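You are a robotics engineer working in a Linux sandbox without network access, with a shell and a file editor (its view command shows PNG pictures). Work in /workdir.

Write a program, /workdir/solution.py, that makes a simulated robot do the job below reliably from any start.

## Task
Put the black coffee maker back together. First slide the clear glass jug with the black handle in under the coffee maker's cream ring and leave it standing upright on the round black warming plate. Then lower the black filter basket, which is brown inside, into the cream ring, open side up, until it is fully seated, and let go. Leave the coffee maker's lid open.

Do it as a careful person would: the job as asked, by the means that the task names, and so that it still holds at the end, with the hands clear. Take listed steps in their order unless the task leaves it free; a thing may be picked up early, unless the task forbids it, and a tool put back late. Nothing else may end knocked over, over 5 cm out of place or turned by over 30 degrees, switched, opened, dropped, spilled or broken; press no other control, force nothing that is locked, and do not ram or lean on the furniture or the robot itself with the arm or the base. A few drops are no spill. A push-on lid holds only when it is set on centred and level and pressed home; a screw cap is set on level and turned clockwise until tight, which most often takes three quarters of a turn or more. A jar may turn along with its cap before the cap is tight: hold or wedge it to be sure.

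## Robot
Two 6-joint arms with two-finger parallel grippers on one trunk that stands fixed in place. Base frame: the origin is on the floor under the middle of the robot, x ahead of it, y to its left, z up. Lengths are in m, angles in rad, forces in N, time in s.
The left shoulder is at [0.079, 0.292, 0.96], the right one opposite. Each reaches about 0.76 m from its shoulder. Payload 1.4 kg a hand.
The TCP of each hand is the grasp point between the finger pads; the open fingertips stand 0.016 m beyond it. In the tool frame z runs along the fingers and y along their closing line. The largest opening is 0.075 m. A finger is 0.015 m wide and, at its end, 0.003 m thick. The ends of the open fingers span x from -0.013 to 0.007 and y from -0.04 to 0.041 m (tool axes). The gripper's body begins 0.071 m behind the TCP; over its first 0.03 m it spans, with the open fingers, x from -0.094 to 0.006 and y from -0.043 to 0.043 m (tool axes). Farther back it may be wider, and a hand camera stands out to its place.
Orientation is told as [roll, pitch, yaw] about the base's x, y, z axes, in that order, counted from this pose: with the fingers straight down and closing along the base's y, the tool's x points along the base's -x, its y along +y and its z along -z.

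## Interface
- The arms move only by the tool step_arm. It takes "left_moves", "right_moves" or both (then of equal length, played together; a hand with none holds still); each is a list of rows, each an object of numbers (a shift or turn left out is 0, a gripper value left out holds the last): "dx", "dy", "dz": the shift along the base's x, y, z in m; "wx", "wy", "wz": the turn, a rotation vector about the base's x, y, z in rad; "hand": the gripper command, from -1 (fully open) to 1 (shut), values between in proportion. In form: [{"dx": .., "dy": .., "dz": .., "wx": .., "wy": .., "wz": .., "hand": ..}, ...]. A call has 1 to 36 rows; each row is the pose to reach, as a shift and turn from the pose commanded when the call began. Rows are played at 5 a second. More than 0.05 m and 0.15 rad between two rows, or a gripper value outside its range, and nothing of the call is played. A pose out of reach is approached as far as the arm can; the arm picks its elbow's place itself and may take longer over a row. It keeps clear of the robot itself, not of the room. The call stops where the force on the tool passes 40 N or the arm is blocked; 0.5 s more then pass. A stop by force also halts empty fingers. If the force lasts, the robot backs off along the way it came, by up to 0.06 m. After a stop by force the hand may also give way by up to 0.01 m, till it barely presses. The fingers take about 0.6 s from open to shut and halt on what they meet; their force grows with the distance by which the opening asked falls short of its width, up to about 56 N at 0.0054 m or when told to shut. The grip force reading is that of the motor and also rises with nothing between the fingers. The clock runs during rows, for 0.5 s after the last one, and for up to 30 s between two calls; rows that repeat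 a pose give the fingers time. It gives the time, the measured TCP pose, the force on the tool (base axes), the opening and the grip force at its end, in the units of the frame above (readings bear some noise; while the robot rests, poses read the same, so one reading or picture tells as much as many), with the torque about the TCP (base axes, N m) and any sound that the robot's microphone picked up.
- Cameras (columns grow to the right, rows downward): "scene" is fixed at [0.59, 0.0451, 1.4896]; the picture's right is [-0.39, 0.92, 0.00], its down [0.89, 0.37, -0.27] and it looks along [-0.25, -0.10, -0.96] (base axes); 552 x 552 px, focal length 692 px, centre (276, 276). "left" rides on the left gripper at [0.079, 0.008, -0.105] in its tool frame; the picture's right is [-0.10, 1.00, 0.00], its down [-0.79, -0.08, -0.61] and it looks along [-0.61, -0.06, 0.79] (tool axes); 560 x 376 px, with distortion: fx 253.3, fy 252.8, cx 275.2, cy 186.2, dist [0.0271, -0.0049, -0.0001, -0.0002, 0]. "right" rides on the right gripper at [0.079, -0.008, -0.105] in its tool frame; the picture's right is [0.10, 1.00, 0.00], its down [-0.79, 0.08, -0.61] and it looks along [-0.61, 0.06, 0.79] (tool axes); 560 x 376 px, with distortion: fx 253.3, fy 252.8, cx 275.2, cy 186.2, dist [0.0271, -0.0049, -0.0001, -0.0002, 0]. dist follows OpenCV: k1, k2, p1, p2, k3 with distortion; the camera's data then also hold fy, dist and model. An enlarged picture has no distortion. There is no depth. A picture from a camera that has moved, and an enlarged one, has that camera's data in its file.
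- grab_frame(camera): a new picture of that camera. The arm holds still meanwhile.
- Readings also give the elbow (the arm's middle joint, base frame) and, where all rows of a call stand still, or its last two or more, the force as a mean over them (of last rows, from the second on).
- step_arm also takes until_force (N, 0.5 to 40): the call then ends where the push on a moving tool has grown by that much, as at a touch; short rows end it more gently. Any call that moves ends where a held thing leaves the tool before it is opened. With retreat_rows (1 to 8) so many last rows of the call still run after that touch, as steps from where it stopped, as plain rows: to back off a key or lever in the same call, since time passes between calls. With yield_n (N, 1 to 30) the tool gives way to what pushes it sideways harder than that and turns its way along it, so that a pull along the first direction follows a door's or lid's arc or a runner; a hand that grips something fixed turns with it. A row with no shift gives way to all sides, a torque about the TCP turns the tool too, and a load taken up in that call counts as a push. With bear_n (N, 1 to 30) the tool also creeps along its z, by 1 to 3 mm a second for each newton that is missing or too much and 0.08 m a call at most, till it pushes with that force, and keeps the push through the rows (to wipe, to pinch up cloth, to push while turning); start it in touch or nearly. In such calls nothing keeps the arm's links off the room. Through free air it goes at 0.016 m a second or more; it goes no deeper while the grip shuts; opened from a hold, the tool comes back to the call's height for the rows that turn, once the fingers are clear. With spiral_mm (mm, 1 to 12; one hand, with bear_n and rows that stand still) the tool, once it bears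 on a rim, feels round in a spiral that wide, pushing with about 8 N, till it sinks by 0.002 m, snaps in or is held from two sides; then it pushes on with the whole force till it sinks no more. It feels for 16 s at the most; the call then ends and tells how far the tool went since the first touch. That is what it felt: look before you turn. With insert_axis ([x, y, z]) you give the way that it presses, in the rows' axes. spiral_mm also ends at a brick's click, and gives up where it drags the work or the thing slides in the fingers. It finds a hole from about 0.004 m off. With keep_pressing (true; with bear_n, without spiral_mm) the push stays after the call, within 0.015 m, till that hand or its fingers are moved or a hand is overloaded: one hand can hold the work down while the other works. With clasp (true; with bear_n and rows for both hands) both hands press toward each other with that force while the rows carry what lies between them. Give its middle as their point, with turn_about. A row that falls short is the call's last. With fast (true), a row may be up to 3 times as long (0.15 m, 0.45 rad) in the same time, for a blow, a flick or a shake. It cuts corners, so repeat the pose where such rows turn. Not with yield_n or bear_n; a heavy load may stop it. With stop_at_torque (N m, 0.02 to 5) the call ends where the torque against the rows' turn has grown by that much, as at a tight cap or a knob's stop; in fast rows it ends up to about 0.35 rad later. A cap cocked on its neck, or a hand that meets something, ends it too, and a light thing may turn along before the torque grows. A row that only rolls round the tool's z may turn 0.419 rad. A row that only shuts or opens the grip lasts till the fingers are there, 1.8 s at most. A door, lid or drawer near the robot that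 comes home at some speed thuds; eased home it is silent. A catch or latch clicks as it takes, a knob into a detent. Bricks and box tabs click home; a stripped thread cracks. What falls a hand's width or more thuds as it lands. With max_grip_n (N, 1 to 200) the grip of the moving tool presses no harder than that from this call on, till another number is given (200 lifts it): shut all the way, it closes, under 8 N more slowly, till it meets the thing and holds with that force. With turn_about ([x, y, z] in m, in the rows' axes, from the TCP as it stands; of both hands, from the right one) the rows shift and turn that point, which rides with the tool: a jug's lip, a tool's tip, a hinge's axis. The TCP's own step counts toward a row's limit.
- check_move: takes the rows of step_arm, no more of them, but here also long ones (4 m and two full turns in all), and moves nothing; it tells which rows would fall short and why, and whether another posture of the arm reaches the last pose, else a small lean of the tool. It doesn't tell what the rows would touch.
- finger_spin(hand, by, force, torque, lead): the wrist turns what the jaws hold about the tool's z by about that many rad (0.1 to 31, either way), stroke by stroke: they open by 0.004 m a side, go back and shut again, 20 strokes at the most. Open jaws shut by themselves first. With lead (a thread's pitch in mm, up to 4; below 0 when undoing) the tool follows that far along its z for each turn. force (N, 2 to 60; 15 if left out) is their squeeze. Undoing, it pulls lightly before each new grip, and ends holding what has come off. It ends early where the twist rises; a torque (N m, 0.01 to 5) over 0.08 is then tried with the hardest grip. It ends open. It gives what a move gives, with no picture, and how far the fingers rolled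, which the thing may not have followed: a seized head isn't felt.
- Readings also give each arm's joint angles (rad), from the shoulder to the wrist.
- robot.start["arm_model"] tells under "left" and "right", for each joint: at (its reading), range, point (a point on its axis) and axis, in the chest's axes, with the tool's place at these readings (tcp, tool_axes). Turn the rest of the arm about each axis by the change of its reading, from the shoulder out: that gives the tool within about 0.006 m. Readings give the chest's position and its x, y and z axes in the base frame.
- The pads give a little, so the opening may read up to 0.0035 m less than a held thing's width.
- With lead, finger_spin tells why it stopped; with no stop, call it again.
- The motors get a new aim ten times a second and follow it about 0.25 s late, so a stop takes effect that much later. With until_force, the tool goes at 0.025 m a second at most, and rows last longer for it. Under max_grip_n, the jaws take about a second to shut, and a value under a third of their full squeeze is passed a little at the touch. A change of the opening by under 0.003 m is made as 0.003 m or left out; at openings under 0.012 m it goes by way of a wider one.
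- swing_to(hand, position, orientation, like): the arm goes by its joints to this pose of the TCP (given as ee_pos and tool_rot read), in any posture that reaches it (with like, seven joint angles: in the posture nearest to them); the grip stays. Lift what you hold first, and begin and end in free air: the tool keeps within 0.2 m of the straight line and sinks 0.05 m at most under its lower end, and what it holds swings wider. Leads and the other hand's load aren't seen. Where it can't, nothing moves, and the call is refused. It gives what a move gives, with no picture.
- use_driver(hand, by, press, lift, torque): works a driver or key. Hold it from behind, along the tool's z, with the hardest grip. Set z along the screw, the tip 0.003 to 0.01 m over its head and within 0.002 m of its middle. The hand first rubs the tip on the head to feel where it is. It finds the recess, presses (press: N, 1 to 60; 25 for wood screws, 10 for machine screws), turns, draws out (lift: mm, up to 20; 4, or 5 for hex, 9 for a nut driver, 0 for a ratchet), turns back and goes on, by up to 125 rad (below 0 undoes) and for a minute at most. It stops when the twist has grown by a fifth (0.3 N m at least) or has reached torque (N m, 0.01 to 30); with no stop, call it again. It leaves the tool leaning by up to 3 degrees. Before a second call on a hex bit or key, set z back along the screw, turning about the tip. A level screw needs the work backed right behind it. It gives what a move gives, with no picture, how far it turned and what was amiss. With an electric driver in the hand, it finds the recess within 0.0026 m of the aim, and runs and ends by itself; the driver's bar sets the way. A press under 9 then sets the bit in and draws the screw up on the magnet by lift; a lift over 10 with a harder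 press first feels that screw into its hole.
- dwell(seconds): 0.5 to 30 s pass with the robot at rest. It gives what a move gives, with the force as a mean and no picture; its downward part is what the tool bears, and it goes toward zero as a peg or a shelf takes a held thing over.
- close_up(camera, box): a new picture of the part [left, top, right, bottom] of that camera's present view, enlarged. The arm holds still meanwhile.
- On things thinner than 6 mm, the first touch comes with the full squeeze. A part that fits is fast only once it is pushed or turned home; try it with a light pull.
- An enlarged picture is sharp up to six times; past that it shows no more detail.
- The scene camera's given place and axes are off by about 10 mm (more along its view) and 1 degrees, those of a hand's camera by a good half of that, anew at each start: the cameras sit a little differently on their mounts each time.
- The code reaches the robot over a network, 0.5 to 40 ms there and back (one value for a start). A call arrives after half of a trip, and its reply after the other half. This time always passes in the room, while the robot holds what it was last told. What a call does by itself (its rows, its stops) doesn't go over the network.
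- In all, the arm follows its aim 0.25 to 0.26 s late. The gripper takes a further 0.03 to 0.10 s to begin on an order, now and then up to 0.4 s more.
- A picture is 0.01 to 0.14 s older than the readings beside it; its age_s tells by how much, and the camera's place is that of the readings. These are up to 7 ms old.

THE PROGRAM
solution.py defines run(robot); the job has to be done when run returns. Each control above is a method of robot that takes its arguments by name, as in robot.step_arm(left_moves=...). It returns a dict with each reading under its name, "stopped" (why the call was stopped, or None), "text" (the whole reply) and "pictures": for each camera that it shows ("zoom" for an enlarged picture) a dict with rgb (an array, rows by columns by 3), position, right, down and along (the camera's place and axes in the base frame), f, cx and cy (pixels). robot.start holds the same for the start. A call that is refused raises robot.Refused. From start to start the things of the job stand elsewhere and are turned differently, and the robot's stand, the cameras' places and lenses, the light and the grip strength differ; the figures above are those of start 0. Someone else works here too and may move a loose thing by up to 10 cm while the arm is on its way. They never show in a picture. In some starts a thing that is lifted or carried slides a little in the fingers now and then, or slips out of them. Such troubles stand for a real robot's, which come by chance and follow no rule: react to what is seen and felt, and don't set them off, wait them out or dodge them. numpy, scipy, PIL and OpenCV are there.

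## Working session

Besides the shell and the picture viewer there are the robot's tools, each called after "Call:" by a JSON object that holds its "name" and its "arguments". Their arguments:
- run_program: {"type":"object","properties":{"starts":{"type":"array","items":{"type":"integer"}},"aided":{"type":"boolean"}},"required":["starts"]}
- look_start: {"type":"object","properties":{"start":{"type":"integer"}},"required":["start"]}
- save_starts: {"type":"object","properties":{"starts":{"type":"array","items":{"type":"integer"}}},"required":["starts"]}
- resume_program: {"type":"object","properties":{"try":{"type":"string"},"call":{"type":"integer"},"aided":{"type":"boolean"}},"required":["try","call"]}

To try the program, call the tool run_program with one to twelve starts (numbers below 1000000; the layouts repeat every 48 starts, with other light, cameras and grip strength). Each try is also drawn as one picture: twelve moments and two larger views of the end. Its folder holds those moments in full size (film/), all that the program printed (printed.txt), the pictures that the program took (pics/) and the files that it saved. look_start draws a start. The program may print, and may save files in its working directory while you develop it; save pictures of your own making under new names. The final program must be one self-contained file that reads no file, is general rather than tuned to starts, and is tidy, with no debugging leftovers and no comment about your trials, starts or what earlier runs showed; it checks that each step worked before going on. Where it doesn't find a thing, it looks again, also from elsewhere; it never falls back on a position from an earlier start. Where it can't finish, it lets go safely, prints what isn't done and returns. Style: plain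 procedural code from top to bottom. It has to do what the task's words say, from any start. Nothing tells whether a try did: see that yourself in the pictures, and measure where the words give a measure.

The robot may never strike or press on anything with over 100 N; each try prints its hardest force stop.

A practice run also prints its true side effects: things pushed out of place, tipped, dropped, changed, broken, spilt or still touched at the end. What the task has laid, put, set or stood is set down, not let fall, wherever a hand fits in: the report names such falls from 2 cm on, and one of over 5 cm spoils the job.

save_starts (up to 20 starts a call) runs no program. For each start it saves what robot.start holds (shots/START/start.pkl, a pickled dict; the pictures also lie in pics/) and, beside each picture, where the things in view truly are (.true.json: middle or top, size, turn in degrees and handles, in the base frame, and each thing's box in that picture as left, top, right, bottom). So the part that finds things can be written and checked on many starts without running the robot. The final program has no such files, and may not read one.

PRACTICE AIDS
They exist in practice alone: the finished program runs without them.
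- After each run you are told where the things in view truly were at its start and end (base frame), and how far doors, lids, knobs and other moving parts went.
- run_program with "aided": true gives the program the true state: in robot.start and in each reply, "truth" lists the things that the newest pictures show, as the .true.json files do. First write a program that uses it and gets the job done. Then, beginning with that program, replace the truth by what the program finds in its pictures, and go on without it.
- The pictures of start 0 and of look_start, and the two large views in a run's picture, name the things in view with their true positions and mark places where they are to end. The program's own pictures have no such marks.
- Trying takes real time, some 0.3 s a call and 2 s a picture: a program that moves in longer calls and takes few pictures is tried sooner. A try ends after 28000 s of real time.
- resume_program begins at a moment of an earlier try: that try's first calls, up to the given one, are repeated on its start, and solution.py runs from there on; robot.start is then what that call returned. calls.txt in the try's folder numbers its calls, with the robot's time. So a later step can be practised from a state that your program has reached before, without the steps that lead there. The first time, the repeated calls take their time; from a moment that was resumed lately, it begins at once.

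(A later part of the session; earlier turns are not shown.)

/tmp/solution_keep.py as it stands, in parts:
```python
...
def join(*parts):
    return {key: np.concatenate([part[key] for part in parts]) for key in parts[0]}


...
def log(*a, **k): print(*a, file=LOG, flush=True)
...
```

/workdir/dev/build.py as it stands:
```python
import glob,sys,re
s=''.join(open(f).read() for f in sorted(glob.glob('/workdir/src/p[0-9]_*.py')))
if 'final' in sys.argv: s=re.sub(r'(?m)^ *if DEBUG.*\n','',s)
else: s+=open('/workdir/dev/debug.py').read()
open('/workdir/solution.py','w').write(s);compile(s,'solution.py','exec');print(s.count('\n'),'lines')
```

```bash
cd /workdir; cat src/p3_see.py
```

```text
# ---------------------------------------------------------------- what is known, and how well
# The state holds six numbers for each of these names. Those of a hand are the errors of its joint
# readings and "slope" how they grow with the angles. All others are a shift and a turn: of the tool,
# lasting ("bias") or passing ("play"), of the camera on its mount, and of each thing.

NAMES = [hand + part for hand in HANDS for part in ("", " slope", " bias", " play", " camera")] + [*FIXED, *LOOSE]
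SLOT = {name: slice(6 * i, 6 * i + 6) for i, name in enumerate(NAMES)}
SIZE = 6 * len(NAMES)
PLAY = np.repeat([0.0014, 0.25 * DEG], 3)


def new_state(robot):
    start = robot.start
    s = SimpleNamespace(robot=robot, read=dict(start), random=np.random.default_rng(0),
                        x=np.zeros(SIZE), cov=1e-10 * np.eye(SIZE), base={}, parent={},
                        turn_seen=dict.fromkeys(ROUND, 0), arm={}, friction={}, weight={}, trail={},
                        grasp_number=None, caution=0.0, making_room=False,
                        tried={(name, hand): np.zeros(len(GRASPS[name][0])) for name in LOOSE for hand in HANDS})
    for hand in HANDS:
        arm = s.arm[hand] = arm_model(start, hand)
        told = start["pictures"][hand]
        axes = Rotation.from_matrix(np.array([told["right"], told["down"], told["along"]]).T).as_matrix()
        assume(s, hand + " camera", inv(arm.tool) @ frame(told["position"], axes),
               (0.004, 0.003, 0.007, 0.7 * DEG, 0.7 * DEG, 0.7 * DEG), hand)
        errors = np.zeros((6, SIZE))        # in the start posture the joints' errors turn the tool but hardly shift it
        errors[:, SLOT[hand]] = np.diag([0.01, 0.01, 0.012, 0.044, 0.028, 0.04])
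        errors[:, SLOT[hand + " bias"]][:, :3] = (arm.tool - tool_pose(arm, arm.at + errors[:, SLOT[hand]]))[:, :3, 3]
        s.cov += errors.T @ errors
        loosen(s, hand + " slope", np.full(6, 0.008))
        loosen(s, hand + " bias", np.repeat([0.0045, 0.009], 3))
        loosen(s, hand + " play", PLAY)
        s.friction[hand], s.weight[hand], s.trail[hand] = np.zeros(6), 0.0, []
    return s


def assume(s, name, T, spread, parent=None):
    """Begin anew with a thing at pose T, given in the frame of the hand that it rides on, if any."""
    k = SLOT[name]
    s.base[name], s.parent[name], s.x[k] = T, parent, 0
    s.cov[k, :] = s.cov[:, k] = 0
    s.cov[k, k] = np.diag(np.square(spread))


def loosen(s, name, spread):
    s.cov[SLOT[name], SLOT[name]] += np.diag(np.square(spread))


def readings(s, hand):
    return np.array(s.read[hand + "_joint angles"])[JOINTS]


def opening(s, hand):
    return s.read[hand + "_grip_width"]


def tool_error(hand, x):
    return x[..., SLOT[hand + " bias"]] + x[..., SLOT[hand + " play"]]


def pose(s, name, x=None):
    """Where a hand's tool frame or a thing truly is, in the base frame."""
    x = s.x if x is None else x
    if name in HANDS:
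        arm, q = s.arm[name], readings(s, name)
        q = q + x[..., SLOT[name]] + x[..., SLOT[name + " slope"]] * (q - arm.at)
        return nudged(tool_pose(arm, q), tool_error(name, x))
    T = s.base[name] @ nudged(np.eye(4), x[..., SLOT[name]])
    return pose(s, s.parent[name], x) @ T if s.parent[name] else T


def things(s):
    return [name for name in FIXED + LOOSE if name in s.base]


def held(s, hand):
    return next((name for name in LOOSE if s.parent.get(name) == hand), None)


def grip(s, name):
    """The pose of the tool that holds a thing, in that thing's frame."""
    return inv(pose(s, name)) @ pose(s, s.parent[name])


# ---------------------------------------------------------------- fitting shapes to a picture's edges

def prepare(hand, picture):
    f = np.array([picture["f"], picture.get("fy", picture["f"])])
    centre = np.array([picture["cx"], picture["cy"]]) - 0.5
    lens = np.array([[f[0], 0, centre[0]], [0, f[1], centre[1]], [0, 0, 1]])
    rgb = cv2.undistort(picture["rgb"], lens, np.array(picture.get("dist", [0] * 5), float))
    level = np.log(cv2.GaussianBlur(rgb.astype("f"), (0, 0), 0.7) + 60)
    slope = np.stack(np.gradient(cv2.GaussianBlur(level.mean(2), (0, 0), 0.9))[::-1], -1)
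    slope /= np.linalg.norm(slope, axis=-1, keepdims=True) + 0.015
    slope[[0, -1]] = slope[:, [0, -1]] = 0
    return SimpleNamespace(hand=hand, f=f, centre=centre, level=level, slope=slope, size=np.array(rgb.shape[1::-1]))


def project(view, points):
    return points[..., :2] / np.maximum(points[..., 2:], 0.01) * view.f + view.centre


def from_camera(s, view, name, x=None):
    return inv(pose(s, view.hand + " camera", x)) @ pose(s, name, x)


def mesh_of(s, name):
    return finger_mesh(opening(s, name)) if name in HANDS else MESH[name]


def scenery(s, view):
    """All that may hide something from this camera, as pairs of a mesh and its pose in the camera's frame."""
    parts = [(mesh_of(s, name), from_camera(s, view, name)) for name in things(s) + list(HANDS)]
    parts += [(PALM, from_camera(s, view, hand)) for hand in HANDS]
    other = OTHER[view.hand]
    arm = s.arm[other]
    moved = links(arm, joints_for(arm, pose(s, other)))
    spine = [put(moved[i], p[None])[0] for i, p in ((1, arm.point[2]), (2, arm.point[3]), (5, arm.wrist))]
    spine.append(put(pose(s, other), np.array([[-0.044, 0, -0.09]]))[0])
    eye = inv(pose(s, view.hand + " camera"))
    return parts + [(rod(spine[i:i + 2], 0.045, 6), eye) for i in range(3)]


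def front_faces(parts):
    quads, faces = [], []
    for mesh, T in parts:
        quad, normal = put(T, mesh["quad"]), mesh["face"][:, :3] @ T[:3, :3].T
        seen = ((normal * quad[:, 0]).sum(1) < 0) & (quad[:, :, 2].max(1) > 0.01)
        quads.append(quad[seen])
        faces.append(np.c_[normal, mesh["face"][:, 3]][seen])
    quads = np.concatenate(quads)
    return quads, np.concatenate(faces), np.cross(quads, np.roll(quads, -1, 1)).transpose(1, 2, 0).astype("f")


def cast(faces, rays):
    """Depth and shade of the nearest face along each ray."""
    quads, face, sides = faces
    ray, hit = np.nonzero(np.all([rays.astype("f") @ side <= 1e-9 for side in sides], 0))
    along = (face[hit, :3] * quads[hit, 0]).sum(1) / ((face[hit, :3] * rays[ray]).sum(1) - 1e-12)
    order = np.argsort(-along)[:(along > 0).sum()]
    depth, shade = np.full(len(rays), 9.0), np.full(len(rays), ROOM)
    depth[ray[order]], shade[ray[order]] = along[order], face[hit[order], 3]
    return depth, shade


def outline(view, mesh, T, faces, border=10):
    """Visible edge points, their normals in the picture and whether these are known to point to the brighter side."""
    to_eye = inv(T)[:3, 3] - mesh["point"]
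    one, two = mesh["one"], mesh["two"]
    sees_one, sees_two = (one[:, :3] * to_eye).sum(1) > 0, (two[:, :3] * to_eye).sum(1) > 0
    crease = (one[:, 3] == CREAM) & ((one[:, :3] * two[:, :3]).sum(1) < 0.5)
    spot = put(T, mesh["point"])
    uv = project(view, spot)
    edge = (sees_one != sees_two) | (sees_one & (crease | (one[:, 3] != two[:, 3])))
    edge &= (spot[:, 2] > 0.02) & (uv > border).all(1) & (uv < view.size - 1 - border).all(1)
    spot, depth = spot[edge], spot[edge, 2:]
    normal = unit(np.cross(spot, mesh["tangent"][edge] @ T[:3, :3].T) * (1, 1, 0))
    (near, before), (far, after) = (cast(faces, (spot + gap * normal) / depth) for gap in (-0.0004, 0.0004))
    shows = (before != after) | (before == CREAM) | ((before == GLASS) & (abs(near - far) > 0.01))
    shows &= abs(np.minimum(near, far) - depth[:, 0]) < 0.008
    signed = (np.minimum(before, after) < GLASS) & (np.maximum(before, after) > GLASS)
    return mesh["point"][edge][shows], (normal[:, :2] * np.where(after > before, 1, -1)[:, None])[shows], signed[shows]


def agreement(view, uv, normal, signed):
    """How well the picture's slopes agree with sets of edge points, 1 at best."""
    at = np.rint(uv).astype(int).clip(0, view.size - 1)
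    slope = view.slope[at[..., 1], at[..., 0]]
    across = slope[..., 0] * normal[:, 0] + slope[..., 1] * normal[:, 1]
    along = slope[..., 0] * normal[:, 1] - slope[..., 1] * normal[:, 0]
    return (np.where(signed, across, across ** 2) - along ** 2).mean(-1)


def nearest_edges(view, uv, normal, signed, reach):
    """For each point, the way along its normal to the likeliest edge (in pixels) and that edge's strength."""
    steps = np.arange(-reach - 1, reach + 1.1, 0.5)
    line = (uv[:, None] + steps[:, None] * normal[:, None]).astype("f")
    level = cv2.remap(view.level, line[..., 0], line[..., 1], cv2.INTER_LINEAR, borderMode=cv2.BORDER_REPLICATE)
    rise = level[:, 2:] - level[:, :-2]
    rise = np.where(signed[:, None], rise.mean(2), np.sqrt((rise ** 2).mean(2)))
    middle, steps = rise[:, 1:-1], steps[2:-2]
    peak = (middle >= rise[:, 2:]) & (middle > rise[:, :-2]) & (middle > 0.012)
    merit = peak * np.sqrt(middle.clip(0, 0.2)) * np.exp(-(steps / reach) ** 2)
    i, j = np.arange(len(uv)), merit.argmax(1)
    before, top, after = rise[i, j], rise[i, j + 1], rise[i, j + 2]
    offset = steps[j] + 0.5 * np.clip(0.5 * (before - after) / np.minimum(before - 2 * top + after, -1e-9), -0.5, 0.5)
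    return offset, np.where(merit[i, j] > 0, np.clip(top / 0.05, 0, 1), 0)


def expected_edges(s, view, names):
    faces = front_faces(scenery(s, view))
    points, normal, signed = zip(*[outline(view, mesh_of(s, n), from_camera(s, view, n), faces) for n in names])
    return list(zip(names, points)), np.concatenate(normal), np.concatenate(signed)


def linearise(s, view, points, root):
    """Pixels and depths of the edge points, and how the pixels move along each column of root."""
    x = s.x + np.r_[np.zeros((1, SIZE)), 0.01 * root.T]
    spot = np.concatenate([put(from_camera(s, view, name, x), p) for name, p in points], 1)
    uv = project(view, spot)
    return uv[0], spot[0, :, 2], (uv[1:] - uv[0]) / 0.01


def coarse_guess(s, view, points, normal, signed, root):
    """Try random states within the present doubt and narrow down on the best."""
    uv, _, moves = linearise(s, view, points, root)
    few = slice(None, None, 1 + len(uv) // 200)
    uv, moves = uv[few], moves[:, few].reshape(SIZE, -1)
    ways, pixels, _ = np.linalg.svd(moves / np.sqrt(len(uv)), full_matrices=False)
    ways, pixels = ways[:, :8], pixels[:8]
    best = np.zeros((1, 8))
    blur = 1.3 * pixels[0]
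    while blur > 0.8:
        count = int(np.clip(30 * blur ** 2, 500, 6000))
        tries = best[s.random.integers(len(best), size=count)]
        tries = np.r_[best, tries + s.random.normal(size=(count, 8)) * np.minimum(1.3, blur / (pixels + 1e-9))]
        seen = uv.astype("f") + (tries.astype("f") @ (ways.T @ moves).astype("f")).reshape(len(tries), -1, 2)
        merit = 100 * agreement(view, seen, normal[few].astype("f"), signed[few]) - 0.5 * (tries ** 2).sum(1)
        best = tries[np.argsort(-merit)[:1 + int(2 * blur)]]
        blur /= 2.2
    return ways @ best[0]


def fit(s, view, names, least=0.5, fewest=30):
    """Fit these things to the picture, and keep the result if at least that share of their edges is found.
    Returns the share, the surplus of found edge points over missed ones, and the same for the parts
    that show a thing's turn; or None if the things are hardly in view."""
    before, root = s.x, np.linalg.cholesky(s.cov + 1e-12 * np.eye(SIZE))
    points, normal, signed = expected_edges(s, view, names)
    if len(normal) < fewest:
        return None
    z = coarse_guess(s, view, points, normal, signed, root)
    s.x = before + root @ z
    points, normal, signed = expected_edges(s, view, names)
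    if len(normal) < fewest:
        s.x = before
        return None
    for reach in (5, 4, 3, 2, 2):
        uv, depth, moves = linearise(s, view, points, root)
        gain = (moves * normal).sum(2).T
        offset, strength = nearest_edges(view, uv, normal, signed, reach)
        noise = 8 * (0.5 ** 2 + (0.0004 * view.f[0] / depth) ** 2)
        wanted = offset + gain @ z
        for _ in range(3):
            weight = strength / noise / (1 + ((wanted - gain @ z) / (reach / 2.5)) ** 2) ** 2
            certainty = gain.T @ (gain * weight[:, None]) + np.eye(SIZE)
            z = np.linalg.solve(certainty, gain.T @ (weight * wanted))
        s.x = before + root @ z
    found = strength * (abs(offset) < 1 + 0.0003 * view.f[0] / depth)
    jutting = np.concatenate([np.hypot(p[:, 0], p[:, 1]) > ROUND.get(name, 1) for name, p in points])
    if found.mean() >= least:
        s.cov = root @ np.linalg.solve(certainty, root.T)
    else:
        s.x = before
    return SimpleNamespace(share=found.mean(), surplus=(2 * found - 1).sum(), turn=(2 * found[jutting] - 1).sum())


# ---------------------------------------------------------------- finding the things

def scan(s, view, name, poses, radius, heights=(0,), taken=()):
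    """The best places for a shape among level shifts of the given poses, best first and well apart.
    taken lists pairs of a pose and the distance that the shape must keep from it."""
    eye = inv(pose(s, view.hand + " camera"))
    step = max(0.0025, 0.012 * np.linalg.norm(put(eye, poses[:1, :3, 3])))
    across = step * np.arange(-(radius // step), radius // step + 1)
    shifts = np.stack(grid(across, across, heights), 1)
    shifts = shifts[np.hypot(shifts[:, 0], shifts[:, 1]) <= radius]
    for T, distance in taken:
        shifts = shifts[gap(frame(shifts) @ poses[0], T) > distance]
    near = radius < 0.05
    in_front = [part for part in scenery(s, view) if near and part[0] is not MESH[name]]
    merits = np.zeros((len(poses), len(shifts)))
    for T, merit in zip(eye @ poses, merits):
        faces = front_faces([(MESH[name], T), *in_front])
        points, normal, signed = outline(view, MESH[name], T, faces, 10 if near else -500)
        few = slice(None, None, 1 if near else 1 + len(points) // 130)
        for k in range(0, len(shifts) if len(points) >= 20 else 0, 4000):
            spot = put(T, points[few]).astype("f") + (shifts[k:k + 4000] @ eye[:3, :3].T).astype("f")[:, None]
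            merit[k:k + 4000] = len(points) * agreement(view, project(view, spot), normal[few], signed[few])
    best = []
    while len(best) < 3 and merits.max(initial=0) > 0:
        i, j = np.unravel_index(merits.argmax(), merits.shape)
        best.append(frame(shifts[j]) @ poses[i])
        alike = np.linalg.norm(poses[:, :3, :3] - poses[i, :3, :3], axis=(1, 2)) < (0.7 if near else 3)
        merits[np.ix_(alike, np.linalg.norm((shifts - shifts[j])[:, :2], axis=1) < 0.03)] = 0
    return best


def turned_guesses(s, view, name, T):
    """The likeliest turns of a thing that stands about at T."""
    return scan(s, view, name, upright(T[:3, 3], np.arange(0, 360, 10) * DEG), 0.008)


def standing(shift, yaw):
    """The doubt about a thing that stands on a known level."""
    return np.array([shift, shift, 0.0005, 0.1 * DEG, 0.1 * DEG, yaw])


def belief(s):
    return s.x.copy(), s.cov.copy(), dict(s.base), dict(s.parent)


def adopt(s, kept):
    s.x, s.cov, s.base, s.parent = (part.copy() for part in kept)


def choose(s, view, name, guesses, spread, needed, parent=None):
    """Fit a thing anew from each guess at its pose and keep the best fit, if its surplus is more than needed."""
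    before = kept = belief(s)
    best = None
    for T in guesses:
        adopt(s, before)
        assume(s, name, inv(pose(s, parent)) @ T if parent else T, spread, parent)
        result = fit(s, view, [name])
        if DEBUG > 1: print('   choose', name, T[:3,3].round(3), round(yaw_of(T)/DEG), show(result), needed)
        if result and result.share > 0.62 and result.surplus > needed:
            best, needed, kept = result, result.surplus, belief(s)
    adopt(s, kept)
    return best


def gap(a, b):
    """Level distance between two poses."""
    return np.linalg.norm(a[..., :2, 3] - b[..., :2, 3], axis=-1)


def find_fixed(s, view):
    """Look for whichever of the machine and the tables is not known yet."""
    eye = pose(s, view.hand + " camera")
    sight = eye[:3, :3] @ (0, -0.3, 1)
    for name in FIXED:
        machine = [pose(s, n) for n in ("ring", "machine") if n in s.base]
        if name in s.base or bool(machine) == (name == "ring"):
            continue
        if name == "machine":
            del s.base["ring"]
            if not choose(s, view, name, turned_guesses(s, view, name, machine[0]), standing(0.01, 5 * DEG), 100):
                assume(s, "ring", machine[0], standing(0.01, 0))
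            continue
        middle = eye[:3, 3] + sight * (HEIGHT[name] - eye[2, 3]) / min(sight[2], -0.3)
        if name == "stand":
            middle[:2] = machine[0][:2, 3]
        guesses = scan(s, view, name, frame(middle)[None], 0.12 if name == "stand" else 0.55,
                       np.linspace(-0.04, 0.04, 5) / (2 if machine else 1),
                       [(machine[0], 0.2)] if name == "table" else [])
        choose(s, view, name, [frame((*T[:2, 3], HEIGHT[name])) for T in guesses], standing(0.03, 0), 60)


def check_turn(s, view, name, result):
    """Try other turns of a thing whose jutting parts are not seen where they were thought to be.
    Another turn has to show better than the present one has done so far."""
    before = belief(s)
    s.turn_seen[name] = max(0, s.turn_seen[name] + min(0, result.turn))
    guesses = turned_guesses(s, view, name, pose(s, name))
    other = choose(s, view, name, guesses, standing(0.004, 5 * DEG), result.surplus + 6)
    if other and other.turn > s.turn_seen[name]:
        return other
    adopt(s, before)
    return result


def follow_held(s, view, name):
    """See how a thing sits in the fingers; if it is not where it was, try how it may have slid or swung."""
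    loosen(s, name, np.repeat([0.0015, 1.2 * DEG], 3))
    result = fit(s, view, [name], 0.62)
    if result and result.share < 0.7:
        hand = s.parent[name]
        pads, T = pose(s, hand) @ frame(-0.016 * X), pose(s, name)
        swing, spin = grid(np.arange(-56, 57, 8) * DEG, np.arange(-20, 21, 10) * DEG)
        swung = frame(pads[:3, 3], turn(Z, spin) @ turn(pads[:3, 1], swing)) @ frame(-pads[:3, 3]) @ T
        guesses = [T, *scan(s, view, name, swung, 0.013, np.arange(-0.028, 0.008, 0.0035))]
        spread = np.repeat([0.004, 5 * DEG], 3)
        return choose(s, view, name, guesses, spread, max(30, result.surplus + 20), hand) or result
    return result


def follow_loose(s, view, name):
    """Find a loose thing where it was, or else wherever it stands on the table now."""
    result, places = None, []
    if name in s.base:
        before = belief(s)
        housed = "machine" in s.base and in_machine(s, name)
        loosen(s, name, standing(0.001, DEG) if housed else standing(0.004, 3 * DEG))
        result = fit(s, view, [name], 0.6, 75)
        if result is None:
            adopt(s, before)
            return None
        places = [pose(s, name)]
    if "table" in s.base and (result is None or result.share < 0.68):
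        taken = [(pose(s, n), 0.1) for n in obstacles(s, name) if n in LOOSE]
        middle = upright(pose(s, "table")[:3, 3], np.arange(0, 360, 30) * DEG)
        places += [T for T in scan(s, view, name, middle, 0.16, taken=taken)
                   if result is None or result.share < 0.6 or gap(T, pose(s, name)) > 0.012]
        found = choose(s, view, name, places, standing(0.005, 10 * DEG), max(40, result.surplus + 25 if result else 0))
        if found:
            result, s.turn_seen[name] = found, 0
    if result and result.share > 0.6 and result.turn < 8:
        result = check_turn(s, view, name, result)
    if result and result.share > 0.6:
        s.turn_seen[name] = max(s.turn_seen[name], result.turn)
    return result


def follow_fixed(s, view):
    """Refine the arm's errors and the places of the machine and the tables."""
    known = [name for name in things(s) if name in FIXED]
    loosen(s, view.hand, np.full(6, 0.08 * DEG))
    if "machine" in known:
        loosen(s, "machine", standing(0.0002, 0.5 * DEG))
    result = fit(s, view, known, 0.58) if known else None
    if result and result.share < 0.58:
        before = belief(s)
        loosen(s, view.hand, np.full(6, 1.2 * DEG))
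        result = fit(s, view, known, 0.62)
        if not result or result.share < 0.62:
            adopt(s, before)
    if result and result.share > 0.58 and result.turn < 0:
        machine = fit(s, view, ["machine"], 2)
        if machine and machine.turn < 0:
            check_turn(s, view, "machine", machine)
    if result:
        s.turn_seen["machine"] = max(s.turn_seen["machine"], result.turn)
    return result


def digest(s, hand, picture):
    """Bring what is known up to date with a picture. Returns the share of each loose thing's edges that
    was found in it (None: out of view)."""
    view = prepare(hand, picture)
    if DEBUG: record(s, hand, picture)
    fit(s, view, [hand], 0.6)
    fixed = follow_fixed(s, view)
    if not {"machine", "table", "stand"} <= set(s.base):
        find_fixed(s, view)
    shares = {}
    for name in LOOSE:
        result = (follow_held if s.parent.get(name) else follow_loose)(s, view, name)
        shares[name] = result and result.share
        if DEBUG: s.shown[name] = result
    if DEBUG: report(s, view, fixed)
    return shares
```

```bash
cd /workdir; cat dev/debug.py dev/sum.py dev/check.py dev/lib.py dev/ed.py dev/fk.sh; cat dev/fakerun.py; ls dev
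```

```text
# ---- development hooks
import pickle, time, copy
DEBUG = 1
REC = []; MOVES = []; TRUTH = {}
LOG = open('log.txt', 'w')
def log(*a, **k): print(*a, file=LOG, flush=True)
def show(r): return '-' if r is None else f'{r.share:.2f}/{r.surplus:.0f}/{r.turn:.0f}'
class Spy:
    def __init__(me, robot): me.r = robot; me.start = robot.start; me.n = 0; me.note(robot.start)
    def note(me, out):
        for t in out.get('truth') or []: TRUTH[t['name']] = t
    def __getattr__(me, k):
        f = getattr(me.r, k)
        if k == 'Refused': return f
        def g(**kw):
            out = f(**kw); me.n += 1; me.note(out)
            if out.get('stopped'): log('   STOPPED', out['stopped'])
            if out.get('sound') or 'sound' in out.get('text', ''): log('   SOUND', [l for l in out['text'].split('\n') if 'sound' in l])
            return out
        return g
def begin(s):
    s.robot = Spy(s.robot); s.shown = {}; s.t0 = time.time()
def record(s, hand, picture):
    p = dict(picture); p['rgb'] = cv2.imencode('.png', p['rgb'])[1]
    st = {k: copy.deepcopy(v) for k, v in vars(s).items() if k not in ('robot', 'read')}
    st['read'] = {k: v for k, v in s.read.items() if k not in ('pictures', 'text', 'truth')}
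    REC.append(dict(hand=hand, picture=p, state=st, truth=dict(TRUTH)))
def errors(s, truth):
    out = ''
    if 'warming plate' in truth and 'machine' in s.base:
        P = np.array(truth['warming plate']['top']); M = pose(s, 'machine'); off = M[:3, 3] - P
        out += f' M{(off*1e3).round().astype(int)[:2]}{wrap(yaw_of(M)-155*DEG)/DEG:.0f}'
        for n, k, c in (('jug', 'coffee jug', (.0235, 0, .0675)), ('basket', 'filter basket', (.016, 0, .046))):
            if k in truth and n in s.base:
                t = truth[k]; T = pose(s, n); e = put(T, np.array([c]))[0] - t['centre']
                out += f' {n[0].upper()}{"h" if s.parent[n] else ""}{(e*1e3).round().astype(int)}{wrap(yaw_of(T)-t["yaw"]*DEG)/DEG:.0f} t{tilt_of(T)/DEG:.0f}/{t["tilt"]}'
    return ' '.join(out.split())
def report(s, view, fixed):
    log(f'L{len(REC)-1} c{getattr(s.robot,"n",0)} {view.hand[0]} F{show(fixed)} b{show(s.shown["basket"])} j{show(s.shown["jug"])}', errors(s, TRUTH), flush=True)
def moved(s, hand, q, n):
    a = tool_pose(s.arm[hand], q); b = tool_pose(s.arm[hand], readings(s, hand))
    MOVES.append((hand, q, readings(s, hand), n, held(s, hand)))
    log(f'  m {hand[0]}{n}', ((b-a)[:3, 3]*1e3).round().astype(int), f'{apart(a,b)[1]/DEG:.1f}', 'F', np.round(s.read[hand+'_wrist_force']).astype(int), 'w', opening(s, hand), true_offset(s, hand))
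def true_offset(s, hand):
    if 'warming plate' not in TRUTH: return ''
    P = np.array(TRUTH['warming plate']['top'])
    for n, k, c, z in (('jug', 'coffee jug', .0235, .0675), ('basket', 'filter basket', .016, .046 + .1545)):
        if k in TRUTH and np.linalg.norm(pose(s, hand)[:2, 3] - P[:2]) < .16:
            t = TRUTH[k]; e = np.array(t['centre']) - c * heading(np.array(t['yaw'] * DEG)) - P - z * Z
            if np.linalg.norm(e) < .04 and (held(s, hand) in (n, None)) and (n == 'basket' or pose(s, hand)[2, 3] < .6): return f"{n[0]}{(e*1e3).round().astype(int)} t{t['tilt']}"
    return ''
def planned(s, name, cost, hand, number, spot):
    if number is None: return
    T = GRASPS[name][0][number]
    log(f'PLAN {name} {cost:.1f} {hand} #{number} az{np.degrees(np.arctan2(T[1,3],T[0,3])):.0f} p{np.degrees(np.arcsin(-T[2,2])):.0f}', 'home' if spot is None else f'{spot[:2,3].round(3)} {yaw_of(spot)/DEG:.0f}')
def no_route(s, hand, way, left, other, up):
    log('   NOROUTE', hand, 'load' if up is not None else 'empty', other is not None, 'from', way[0,:3,3].round(2), (left[0]*1e3).clip(None,99).astype(int), 'to', way[-1,:3,3].round(2), (left[-1]*1e3).clip(None,99).astype(int), 'min', (left.min(0)*1e3).clip(None,99).astype(int), left.argmin(0))
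job = run
def run(robot):
    t = time.time(); c = time.process_time()
    try: job(robot)
    finally:
        pickle.dump((REC, MOVES), open('log.pkl', 'wb'))
        print(f'real {time.time()-t:.0f} cpu {time.process_time()-c:.0f}')
import sys,glob,re
for d in sorted(glob.glob(f'/workdir/runs/{sys.argv[1]}_start*'),key=lambda d:int(d.split('start')[1])):
    L=open(d+'/log.txt').read().split('\n');o=[]
    for l in L:
        if l.startswith('PLAN'): w=l.split();o.append(f"{w[1][0]}{w[3][0]}{w[4]}{'H' if 'home' in l else ''}")
        elif l.startswith('Setback'): o.append('!'+l[9:].replace('the ','')[:34])
        elif 'NOROUTE' in l: o.append('nr')
        elif 'SOUND' in l: o.append('SND')
    print(d.split('start')[1],' '.join(o))
# outcome of each try of a run from its log: last truth against the plate
import sys,glob,pickle,numpy as np,re
for d in sorted(glob.glob(f'/workdir/runs/{sys.argv[1]}_start*'),key=lambda d:int(d.split('start')[-1])):
    REC,M=pickle.load(open(d+'/log.pkl','rb'));t=REC[-1]['truth'];P=np.array(t['warming plate']['top']);o=[]
    for k,c,z in (('coffee jug',.0235,.0675),('filter basket',.016,.2005)):
        y=np.radians(t[k]['yaw']);o.append(((np.array(t[k]['centre'])-c*np.array([np.cos(y),np.sin(y),0])-P-[0,0,z])*1e3).round().astype(int))
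    print(d.split('start')[-1],*o)
import sys,glob,time
sys.path.insert(0,'/workdir/dev')
from common import *
for f in sorted(glob.glob('/workdir/src/p[0-9]_*.py')): exec(compile(open(f).read(),f,'exec'))
def world(t):
    P=np.array(t['warming plate']['top']);W=dict(machine=upright(P,155*DEG),table=upright(P+[-.1037,-.2666,.031],0.),stand=upright(P+[.038,.002,-.029],0.))
    for n,k,o in (('jug','coffee jug',.0235),('basket','filter basket',.016)):
        y=t[k]['yaw']*DEG;W[n]=upright(np.r_[t[k]['centre'][:2],.48]-o*heading(np.array(y)),y)
    return W
def overlay(s,view,scale=1,names=None):
    im=(255*(np.clip(np.exp(view.level)-60,0,255)/255.)**.7).astype(np.uint8);im=cv2.resize(im,None,fx=scale,fy=scale,interpolation=cv2.INTER_CUBIC)
    pts,n,sg=expected_edges(s,view,names or things(s)+[view.hand])
    uv=np.concatenate([project(view,put(from_camera(s,view,k),p)) for k,p in pts])
    for (x,y),g in zip((uv+.5)*scale-.5,sg): cv2.circle(im,(int(x*16),int(y*16)),10,(255,0,0) if g else (0,80,255),-1,cv2.LINE_AA,4)
    return im
def fake(n): return new_state(SimpleNamespace(start=start(n)))
def err(s,W,n):
    T=pose(s,n);return np.r_[(T[:3,3]-W[n][:3,3])*1e3,wrap(yaw_of(T)-yaw_of(W[n]))/DEG].round(0).astype(int)

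DEBUG=0
def show(r): return '-' if r is None else f'{r.share:.2f}/{r.surplus:.0f}/{r.turn:.0f}'
import copy
def load(run):
    d=sorted(glob.glob(f'/workdir/runs/{run}'))[0];return pickle.load(open(d+'/log.pkl','rb'))
def restore(rec):
    s=SimpleNamespace(**copy.deepcopy(rec['state']));s.robot=None
    p=dict(rec['picture']);p['rgb']=cv2.imdecode(p['rgb'],1)
    return s,p
def record(*a): pass
def report(s,view,fixed): print(view.hand,'F',show(fixed),'b',show(s.shown['basket']),'j',show(s.shown['jug']))
def replay(run,idx,cols=3,out='/workdir/view/o.png',scale=1,after=True):
    REC,M=load(run);ims=[]
    for i in idx:
        s,p=restore(REC[i]);h=REC[i]['hand']
        if after: digest(s,h,p)
        im=overlay(s,prepare(h,p),scale);cv2.putText(im,f'L{i}',(5,20),0,.7,(255,255,0),2);ims.append(im)
    sheet(ims,cols,out)
def sub(path, pairs):
    path='/workdir/'+path;s=open(path).read()
    for a,b in pairs:
        assert s.count(a)==1,(path,a,s.count(a))
        s=s.replace(a,b)
    open(path,'w').write(s)
def redefine(path, name, text):
    import re
    path='/workdir/'+path;s=open(path).read()
    m=re.search(r'(?ms)^def %s\(.*?(?=^\n\n\S|\Z)'%name,s);assert m,name
    open(path,'w').write(s[:m.start()]+text.strip('\n')+'\n'+s[m.end():])
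export OMP_NUM_THREADS=1; (python /workdir/dev/fakerun.py "range($1,$2,2)" > /tmp/a.txt 2>&1 & python /workdir/dev/fakerun.py "range($1+1,$2,2)" > /tmp/b.txt 2>&1; wait); cat /tmp/a.txt /tmp/b.txt | tr '\n' ' ' | sed -E 's/rows [0-9]+ /\n/g' | sed 's/Setback: //g' | sort -n > /tmp/c.txt; grep -cE "Done" /tmp/c.txt; grep -E "NOROUTE|Not|no |Error" /tmp/c.txt | tr -s ' '| cut -c1-${3:-420}
# kinematic dry run: belief = truth, no vision
exec(open('/workdir/dev/lib.py').read())
DEBUG=1
class Refused(Exception): pass
class Fake:
    Refused=Refused
    def __init__(me,n): me.start=start(n);me.n=0;me.rows=0
    def step_arm(me,**kw):
        s=me.s;(k,rows),=kw.items();h=k.split('_')[0];me.n+=1;me.rows+=len(rows)
        last=np.zeros(6)
        for r in rows:
            v=np.array([r.get(a,0) for a in ('dx','dy','dz','wx','wy','wz')])
            if np.linalg.norm(v[:3]-last[:3])>.05 or np.linalg.norm(rotvec(turn(v[3:])@turn(last[3:]).T))>.15: raise Refused('row too long')
            last=v
        T=tool_pose(s.arm[h],readings(s,h));T=frame(T[:3,3]+v[:3],turn(v[3:])@T[:3,:3])
        q=np.zeros(7);q[JOINTS]=joints_for(s.arm[h],T);out={h+'_joint angles':q,'stopped':None}
        for r in rows:
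            if 'hand' in r: out[h+'_grip_width']=max(.01,(1-r['hand'])/2*.075)
        return out
    def grab_frame(me,camera): return dict(pictures={camera:None})
FRICTION=np.zeros(6);STIFFNESS=np.full(6,1e9)
def digest(s,h,p): return dict(jug=.9,basket=.9)
def begin(s):
    s.robot.s=s
    for n,T in WORLD.items(): assume(s,n,T,standing(.001,.01));s.turn_seen[n]=50
def moved(*a): pass
def log(*a): pass
def planned(s,name,cost,hand,number,spot):
    if number is None: return
    T = GRASPS[name][0][number]
    print(f'[{name[0]} {cost:.1f} {hand[0]} az{np.degrees(np.arctan2(T[1,3],T[0,3])):.0f} p{np.degrees(np.arcsin(-T[2,2])):.0f}', ']' if spot is None else f'-> {((spot-pose(s,"table"))[:2,3]*100).round().astype(int)} {yaw_of(spot)/DEG:.0f}]',end=' ')
def no_route(s, hand, way, left, other, up):
    print('\n   NOROUTE', hand, 'load' if up is not None else 'empty', other is not None, 'from', way[0,:3,3].round(2), (left[0]*1e3).clip(None,99).astype(int), 'to', way[-1,:3,3].round(2), (left[-1]*1e3).clip(None,99).astype(int), 'min', (left.min(0)*1e3).clip(None,99).astype(int), left.argmin(0))
def layout(n):
    W=world(truth(n%36))
    if n<36: return W
    g=np.random.default_rng(n);name=LOOSE[g.integers(2)];oth=[k for k in LOOSE if k!=name][0]
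    while True:
        T=frame(heading(np.array(g.uniform(0,7)))*g.uniform(.03,.1))@W[name]@upright((0,0,0),g.normal(0,.4))
        B=BALLS[name]
        if gap(T,W['table'])<.115 and clearance({oth:W[oth],'machine':W['machine']},put(T,B[:,:3]),B[:,3])>.004: W[name]=T;return W
if __name__=='__main__':
    for n in eval(sys.argv[1]):
        WORLD=layout(n);t=time.time();r=Fake(n%36);print(n,end=' ');run(r);print('   ',f'{time.time()-t:.0f}s calls {r.n} rows {r.rows}',flush=True)
ba.py
ba2.py
build.py
cams0.pkl
check.py
common.py
debug.py
dims1.pkl
dims2.pkl
dims3.pkl
draw.py
ed.py
err.py
fakerun.py
fing.pkl
fing.py
fit1.py
fk.sh
geo.py
ident.py
kin.py
lib.py
mot.py
probe.py
rect.py
shapes.py
sum.py
testhead.py
```

```bash
cd /workdir; python dev/build.py; ls runs/022_start22 runs/022_start22/film; grep -n "STOPPED\|Setback\|SOUND" runs/022_start22/log.txt | head -20; grep -n "STOPPED\|Setback\|SOUND" runs/022_start24/log.txt | head; python dev/sum.py 021; python dev/sum.py 020
```

```text
1488 lines
runs/022_start22:
calls.txt
film
film.png
log.pkl
log.txt
pics
printed.txt
solution.py

runs/022_start22/film:
00_0s.png
01_25s.png
02_50s.png
03_67s.png
04_97s.png
05_115s.png
06_147s.png
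07_177s.png
08_225s.png
09_269s.png
10_338s.png
11_387s.png
44:Setback the jug is not where it was
218:   STOPPED stopped in row 8 (left hand): the held thing left the tool; the commanded pose is now the measured one
219:Setback stopped in row 8 (left hand): the held thing left the tool; the commanded pose is now the measured one
131:Setback the left arm fell 0.058 m short
1 jr#7 jl#0H !jug is not where it was jl#4H bl#4H
5 jr#10 jl#0H !jug is not where it was jl#8 !stopped in row 10 (left hand): hel jl#4H bl#4H
8 jr#31 jl#4H bl#43H !basket is not seen where it was bl#37H
19 jr#8 jl#2H bl#43H !basket is not where it was bl#37H
20 jr#7 jl#2H bl#4H
21 jr#8 jl#0H !no clear way for jug jl#0 jl#4H bl#4H
22 jl#7 !jug is not where it was jl#0H !jug cannot be set down as it is he jl#0H !jug cannot be set down as it is he jl#0H !left arm fell 0.043 m short jl#0H jl#2H !jug has slid in fingers jl#0H jl#4H !stopped in row 8 (left hand): held
28 jr#11 jl#4H bl#43H
31 jr#8 !jug is not where it was jr#6 !jug is not where it was jr#7 jl#0H !jug has slid in fingers jl#0H jl#4H !basket is not where it was jl#5H bl#34H !basket is not seen where it was bl#35H !basket is not seen where it was
71 jr#31 jl#4H !stopped in row 5 (left hand): held jr#8 !stopped in row 4 (right hand): hel jl#7 jl#2H bl#43H
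28 jr#11 jl#6 !stopped in row 7 (left hand): held jl#4H bl#43H
29 jl#8 jl#4H bl#4H !basket is not where it was bl#49H
30 jr#8 jl#2H bl#43H
31 jr#8 !jug is not where it was jr#7 jl#0H !stopped in row 5 (left hand): held jl#8 jl#4H bl#4H
32 jr#8 jl#0H bl#43H
33 jr#10 jl#2H bl#3H
34 jr#32 jl#4H bl#43H
35 jr#11 jl#2H bl#37H
51 jr#31 jl#4H bl#4H !basket is not where it was bl#10H
68 jr#8 jl#2H !jug is not where it was jl#3H bl#4H
70 jl#7 !jug is not where it was jl#0H bl#25H
71 jr#31 !stopped in row 16 (right hand): he
```

```bash
cd /workdir; ls runs | cut -d_ -f1 | uniq -c | tr '\n' ' '; cat > dev/swings.py <<'E'
import sys,glob,re
for run in sys.argv[1:]:
  for d in sorted(glob.glob(f'/workdir/runs/{run}_start*'),key=lambda d:int(d.split('start')[1])):
    L=open(d+'/log.txt').read().split('\n');o=[];cur=None
    for l in L:
        if l.startswith('PLAN'): w=l.split();cur=[f"{w[1][0]}{w[4]}{'H' if 'home' in l else ''}",[]];o.append(cur)
        m=re.search(r'[JB]h\[[^\]]*\]-?\d+ t(\d+)/([\d.]+)',l)
        if m and cur: cur[1].append(round(float(m.group(2))))
        if 'left the tool' in l and 'STOPPED' in l: cur[1].append('OUT')
    print(run,d.split('start')[1],' '.join(f"{a}:{max([x for x in b if x!='OUT'],default=0)}{'X' if 'OUT' in b else ''}" for a,b in o if b))
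E
python dev/swings.py 018 019 020 021
```

```text
      1 002       3 004       1 005       1 006       1 007       1 008       1 009       1 010       2 011      12 012       1 013       1 014      12 015       1 016       1 017       1 018      12 019      12 020      10 021       4 022 018 20 j#4H:2
019 2 j#6:1 j#2H:2 b#4H:2
019 10 j#38:3 j#4H:2 b#43H:1
019 17 j#11:2 j#2H:2 b#37H:2
019 19 j#8:1 j#2H:0X j#3H:6 b#43H:11 b#43H:0
019 20 j#7:22 j#7:17 j#2H:14 j#2H:8 b#4H:5
019 21 j#4:1X j#6:1 j#4H:6 b#4H:4
019 22 j#0H:39 j#0H:40 j#2H:2 b#25H:3
019 23 j#31:1 j#4H:2 b#43H:1
019 24 j#10:3 j#4H:7 b#2H:2
019 25 j#6:1 j#8:1 j#5H:2 b#4H:1
019 26 j#8:0 j#2H:7 j#2H:2 b#3H:1
019 27 j#8:4 j#2H:17 j#2:23 j#3H:2 b#16:2 b#10H:2
020 28 j#11:3 j#6:1X j#4H:4 b#43H:2
020 29 j#8:1 j#4H:2 b#49H:1
020 30 j#8:2 j#2H:2 b#43H:5
020 31 j#7:2 j#0H:0X j#8:3 j#4H:2 b#4H:4
020 32 j#8:1 j#0H:1 b#43H:1
020 33 j#10:3 j#2H:6 b#3H:1
020 34 j#32:1 j#4H:2 b#43H:4
020 35 j#11:2 j#2H:2 b#37H:1
020 51 j#31:3 j#4H:2 b#10H:2
020 68 j#8:0 j#3H:2 b#4H:2
020 70 j#0H:2 b#25H:1
020 71 j#31:2X
021 1 j#7:4 j#4H:6 b#4H:2
021 5 j#10:3 j#8:1X j#4H:3 b#4H:4
021 8 j#31:4 j#4H:3 b#37H:1
021 19 j#8:2 j#2H:5 b#37H:1
021 20 j#7:0 j#2H:4 b#4H:2
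021 21 j#8:1 j#0H:1 j#0:0 j#4H:4 b#4H:4
021 22 j#0H:9 j#0H:42 j#0H:57 j#0H:4 j#2H:19 j#0H:6 j#4H:0X
021 28 j#11:2 j#4H:2 b#43H:4
021 31 j#7:15 j#0H:37 j#0H:35 j#5H:4
021 71 j#31:4 j#4H:0X j#8:1X j#7:2 j#2H:4 b#43H:3
```

```bash
cd /workdir; diff runs/022_start22/solution.py solution.py | head -80; sed -n 205,225p runs/022_start22/log.txt
```

```text
1489,1533d1488
< 
< VAR = [(0.092, 0.085, 27), (0.079, 0.078, 27), (0.079, 0.064, 32)]
< def job(robot):
<     G = GRASPS['jug']
<     for k, (x, z, p) in enumerate(VAR):
<         G[0][k] = frame((x, 0, z), pointing(np.pi, p * DEG)); G[1][k] = 0.04 * X + 0.015 * Z
<     s = new_state(robot); begin(s)
<     for hand in HANDS: digest(s, hand, robot.start["pictures"][hand])
<     n = 0
<     for it in range(16):
<         try:
<             back_off(s)
<             if survey(s): break
<             if s.parent['jug']: put_aside(s, 'jug'); continue
<             if n == 6: break
<             k = n % 3; hand = 'left'
<             c = grasp_costs(s, hand, 'jug', pose(s, 'jug')[None], lifted(s, 'jug')[None], G[0][k:k+1], G[1][k:k+1])[0, 0]
<             tb = pose(s, 'table')
<             if not np.isfinite(c) or gap(pose(s, 'jug'), tb) > .1:
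<                 spots, cost = table_spots(s, 'jug')
<                 cost = cost + grasp_costs(s, hand, 'jug', spots, raised(spots, .07), G[0][:3], G[1][:3]).sum(1)
<                 best = None
<                 for h in HANDS:
<                     t = grasp_costs(s, h, 'jug', pose(s, 'jug')[None], lifted(s, 'jug')[None], G[0], G[1])[0] + G[2] + s.tried['jug', h]
<                     o = np.argsort(cost)[:12]
<                     tot = t + grasp_costs(s, h, 'jug', spots[o], raised(spots[o], LIFT), G[0], G[1]) + cost[o][:, None]
<                     a, b = np.unravel_index(tot.argmin(), tot.shape)
<                     if best is None or tot.min() < best[0]: best = (tot.min(), h, b, spots[o][a])
<                 global plan
<                 plan = lambda s, name: best
<                 carry(s, 'jug'); continue
<             n += 1
<             T = pose(s, 'jug'); g = G[0][k]
<             stand_by(s, 'right', T, [raised(T, h) @ g for h in (0, .1)] + list(approach(s, hand, 'jug', frame(G[1][k]) @ g, None)[::3]), loaded_balls('jug', g))
<             take(s, hand, 'jug', k)
<             tool = pose(s, hand); out = []
<             for j in range(6):
<                 glide(s, hand, [raised(tool, .1), raised(tool, .045)], .02)
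<                 look(s, 'right'); q = grip(s, 'jug')
<                 out.append(f"{TRUTH['coffee jug']['tilt']}/{(q[2,3]-g[2,3])*1e3:.0f}")
<                 if TRUTH['coffee jug']['tilt'] > 20: break
<             print('variant', k, 'w', opening(s, hand), *out)
<             put_aside(s, 'jug')
<         except (Setback, robot.Refused) as why:
<             print('Setback', n, str(why)[:60]); log('Setback', why)
L81 c210 l F0.72/51/0 b0.92/184/0 j0.80/127/22 M[3 3]0 J[ 8 -5 0]0 t0/0 B[4 4 0]1 t0/0
  m l7 [ 1 -1  0] 0.8 F [0 1 2] w 0.0441 
L82 c212 l F0.51/2/0 b- j0.79/111/28 M[3 3]0 J[ 8 -3 1]1 t0/0 B[4 4 0]1 t0/0
  m l6 [ 0  1 -3] 0.3 F [-1  2  4] w 0.0441 
L83 c214 l F0.51/2/0 b- j0.78/87/13 M[3 3]0 J[ 7 -2 1]1 t0/0 B[4 4 0]1 t0/0
  m l2 [-3  4 -6] 0.8 F [ 0  0 -2] w 0.0441 
  m l2 [-1  3 -4] 0.6 F [ 0  0 -3] w 0.0441 
  m l2 [-1  0  0] 0.1 F [-1  1  0] w 0.0441 
  m l8 [ 5 -5  6] 1.7 F [ 2 -2 -8] w 0.0137 
L84 c220 r F0.86/458/10 b- j0.83/178/0 M[3 3]0 Jh[7 1 1]2 t2/1 B[4 4 0]1 t0/0
L85 c221 l F0.59/21/0 b- j0.79/99/20 M[3 3]0 Jh[ 8 -1 3]2 t1/1 B[4 4 0]1 t0/0
  m l3 [ 2 -4  7] 1.0 F [ 0 -2 -2] w 0.0137 
  m l2 [ 1 -1  2] 0.6 F [ 0  1 -1] w 0.0137 
   STOPPED stopped in row 8 (left hand): the held thing left the tool; the commanded pose is now the measured one
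Setback stopped in row 8 (left hand): the held thing left the tool; the commanded pose is now the measured one
  m l7 [-1  1 -3] 0.2 F [ 1 -1 -3] w 0.0445 
  m r11 [-2  0  1] 0.3 F [ 0 -1 -2] w 0.075 
L86 c228 r F0.77/322/148 b0.77/78/10 j0.24/-120/1 M[1 2]0 J[ -4 -140 -3]95 t0/90 B[0 0 1]1 t0/1
  m l18 [ 0 -1  5] 0.4 F [-3  0  2] w 0.075 
L87 c230 l F0.77/349/93 b0.79/114/4 j0.41/-28/0 M[1 3]0 J[ -4 -140 -3]95 t0/90 B[3 3 0]1 t0/1
  m r11 [-1 -1  3] 0.4 F [-4 -2  2] w 0.075 
```

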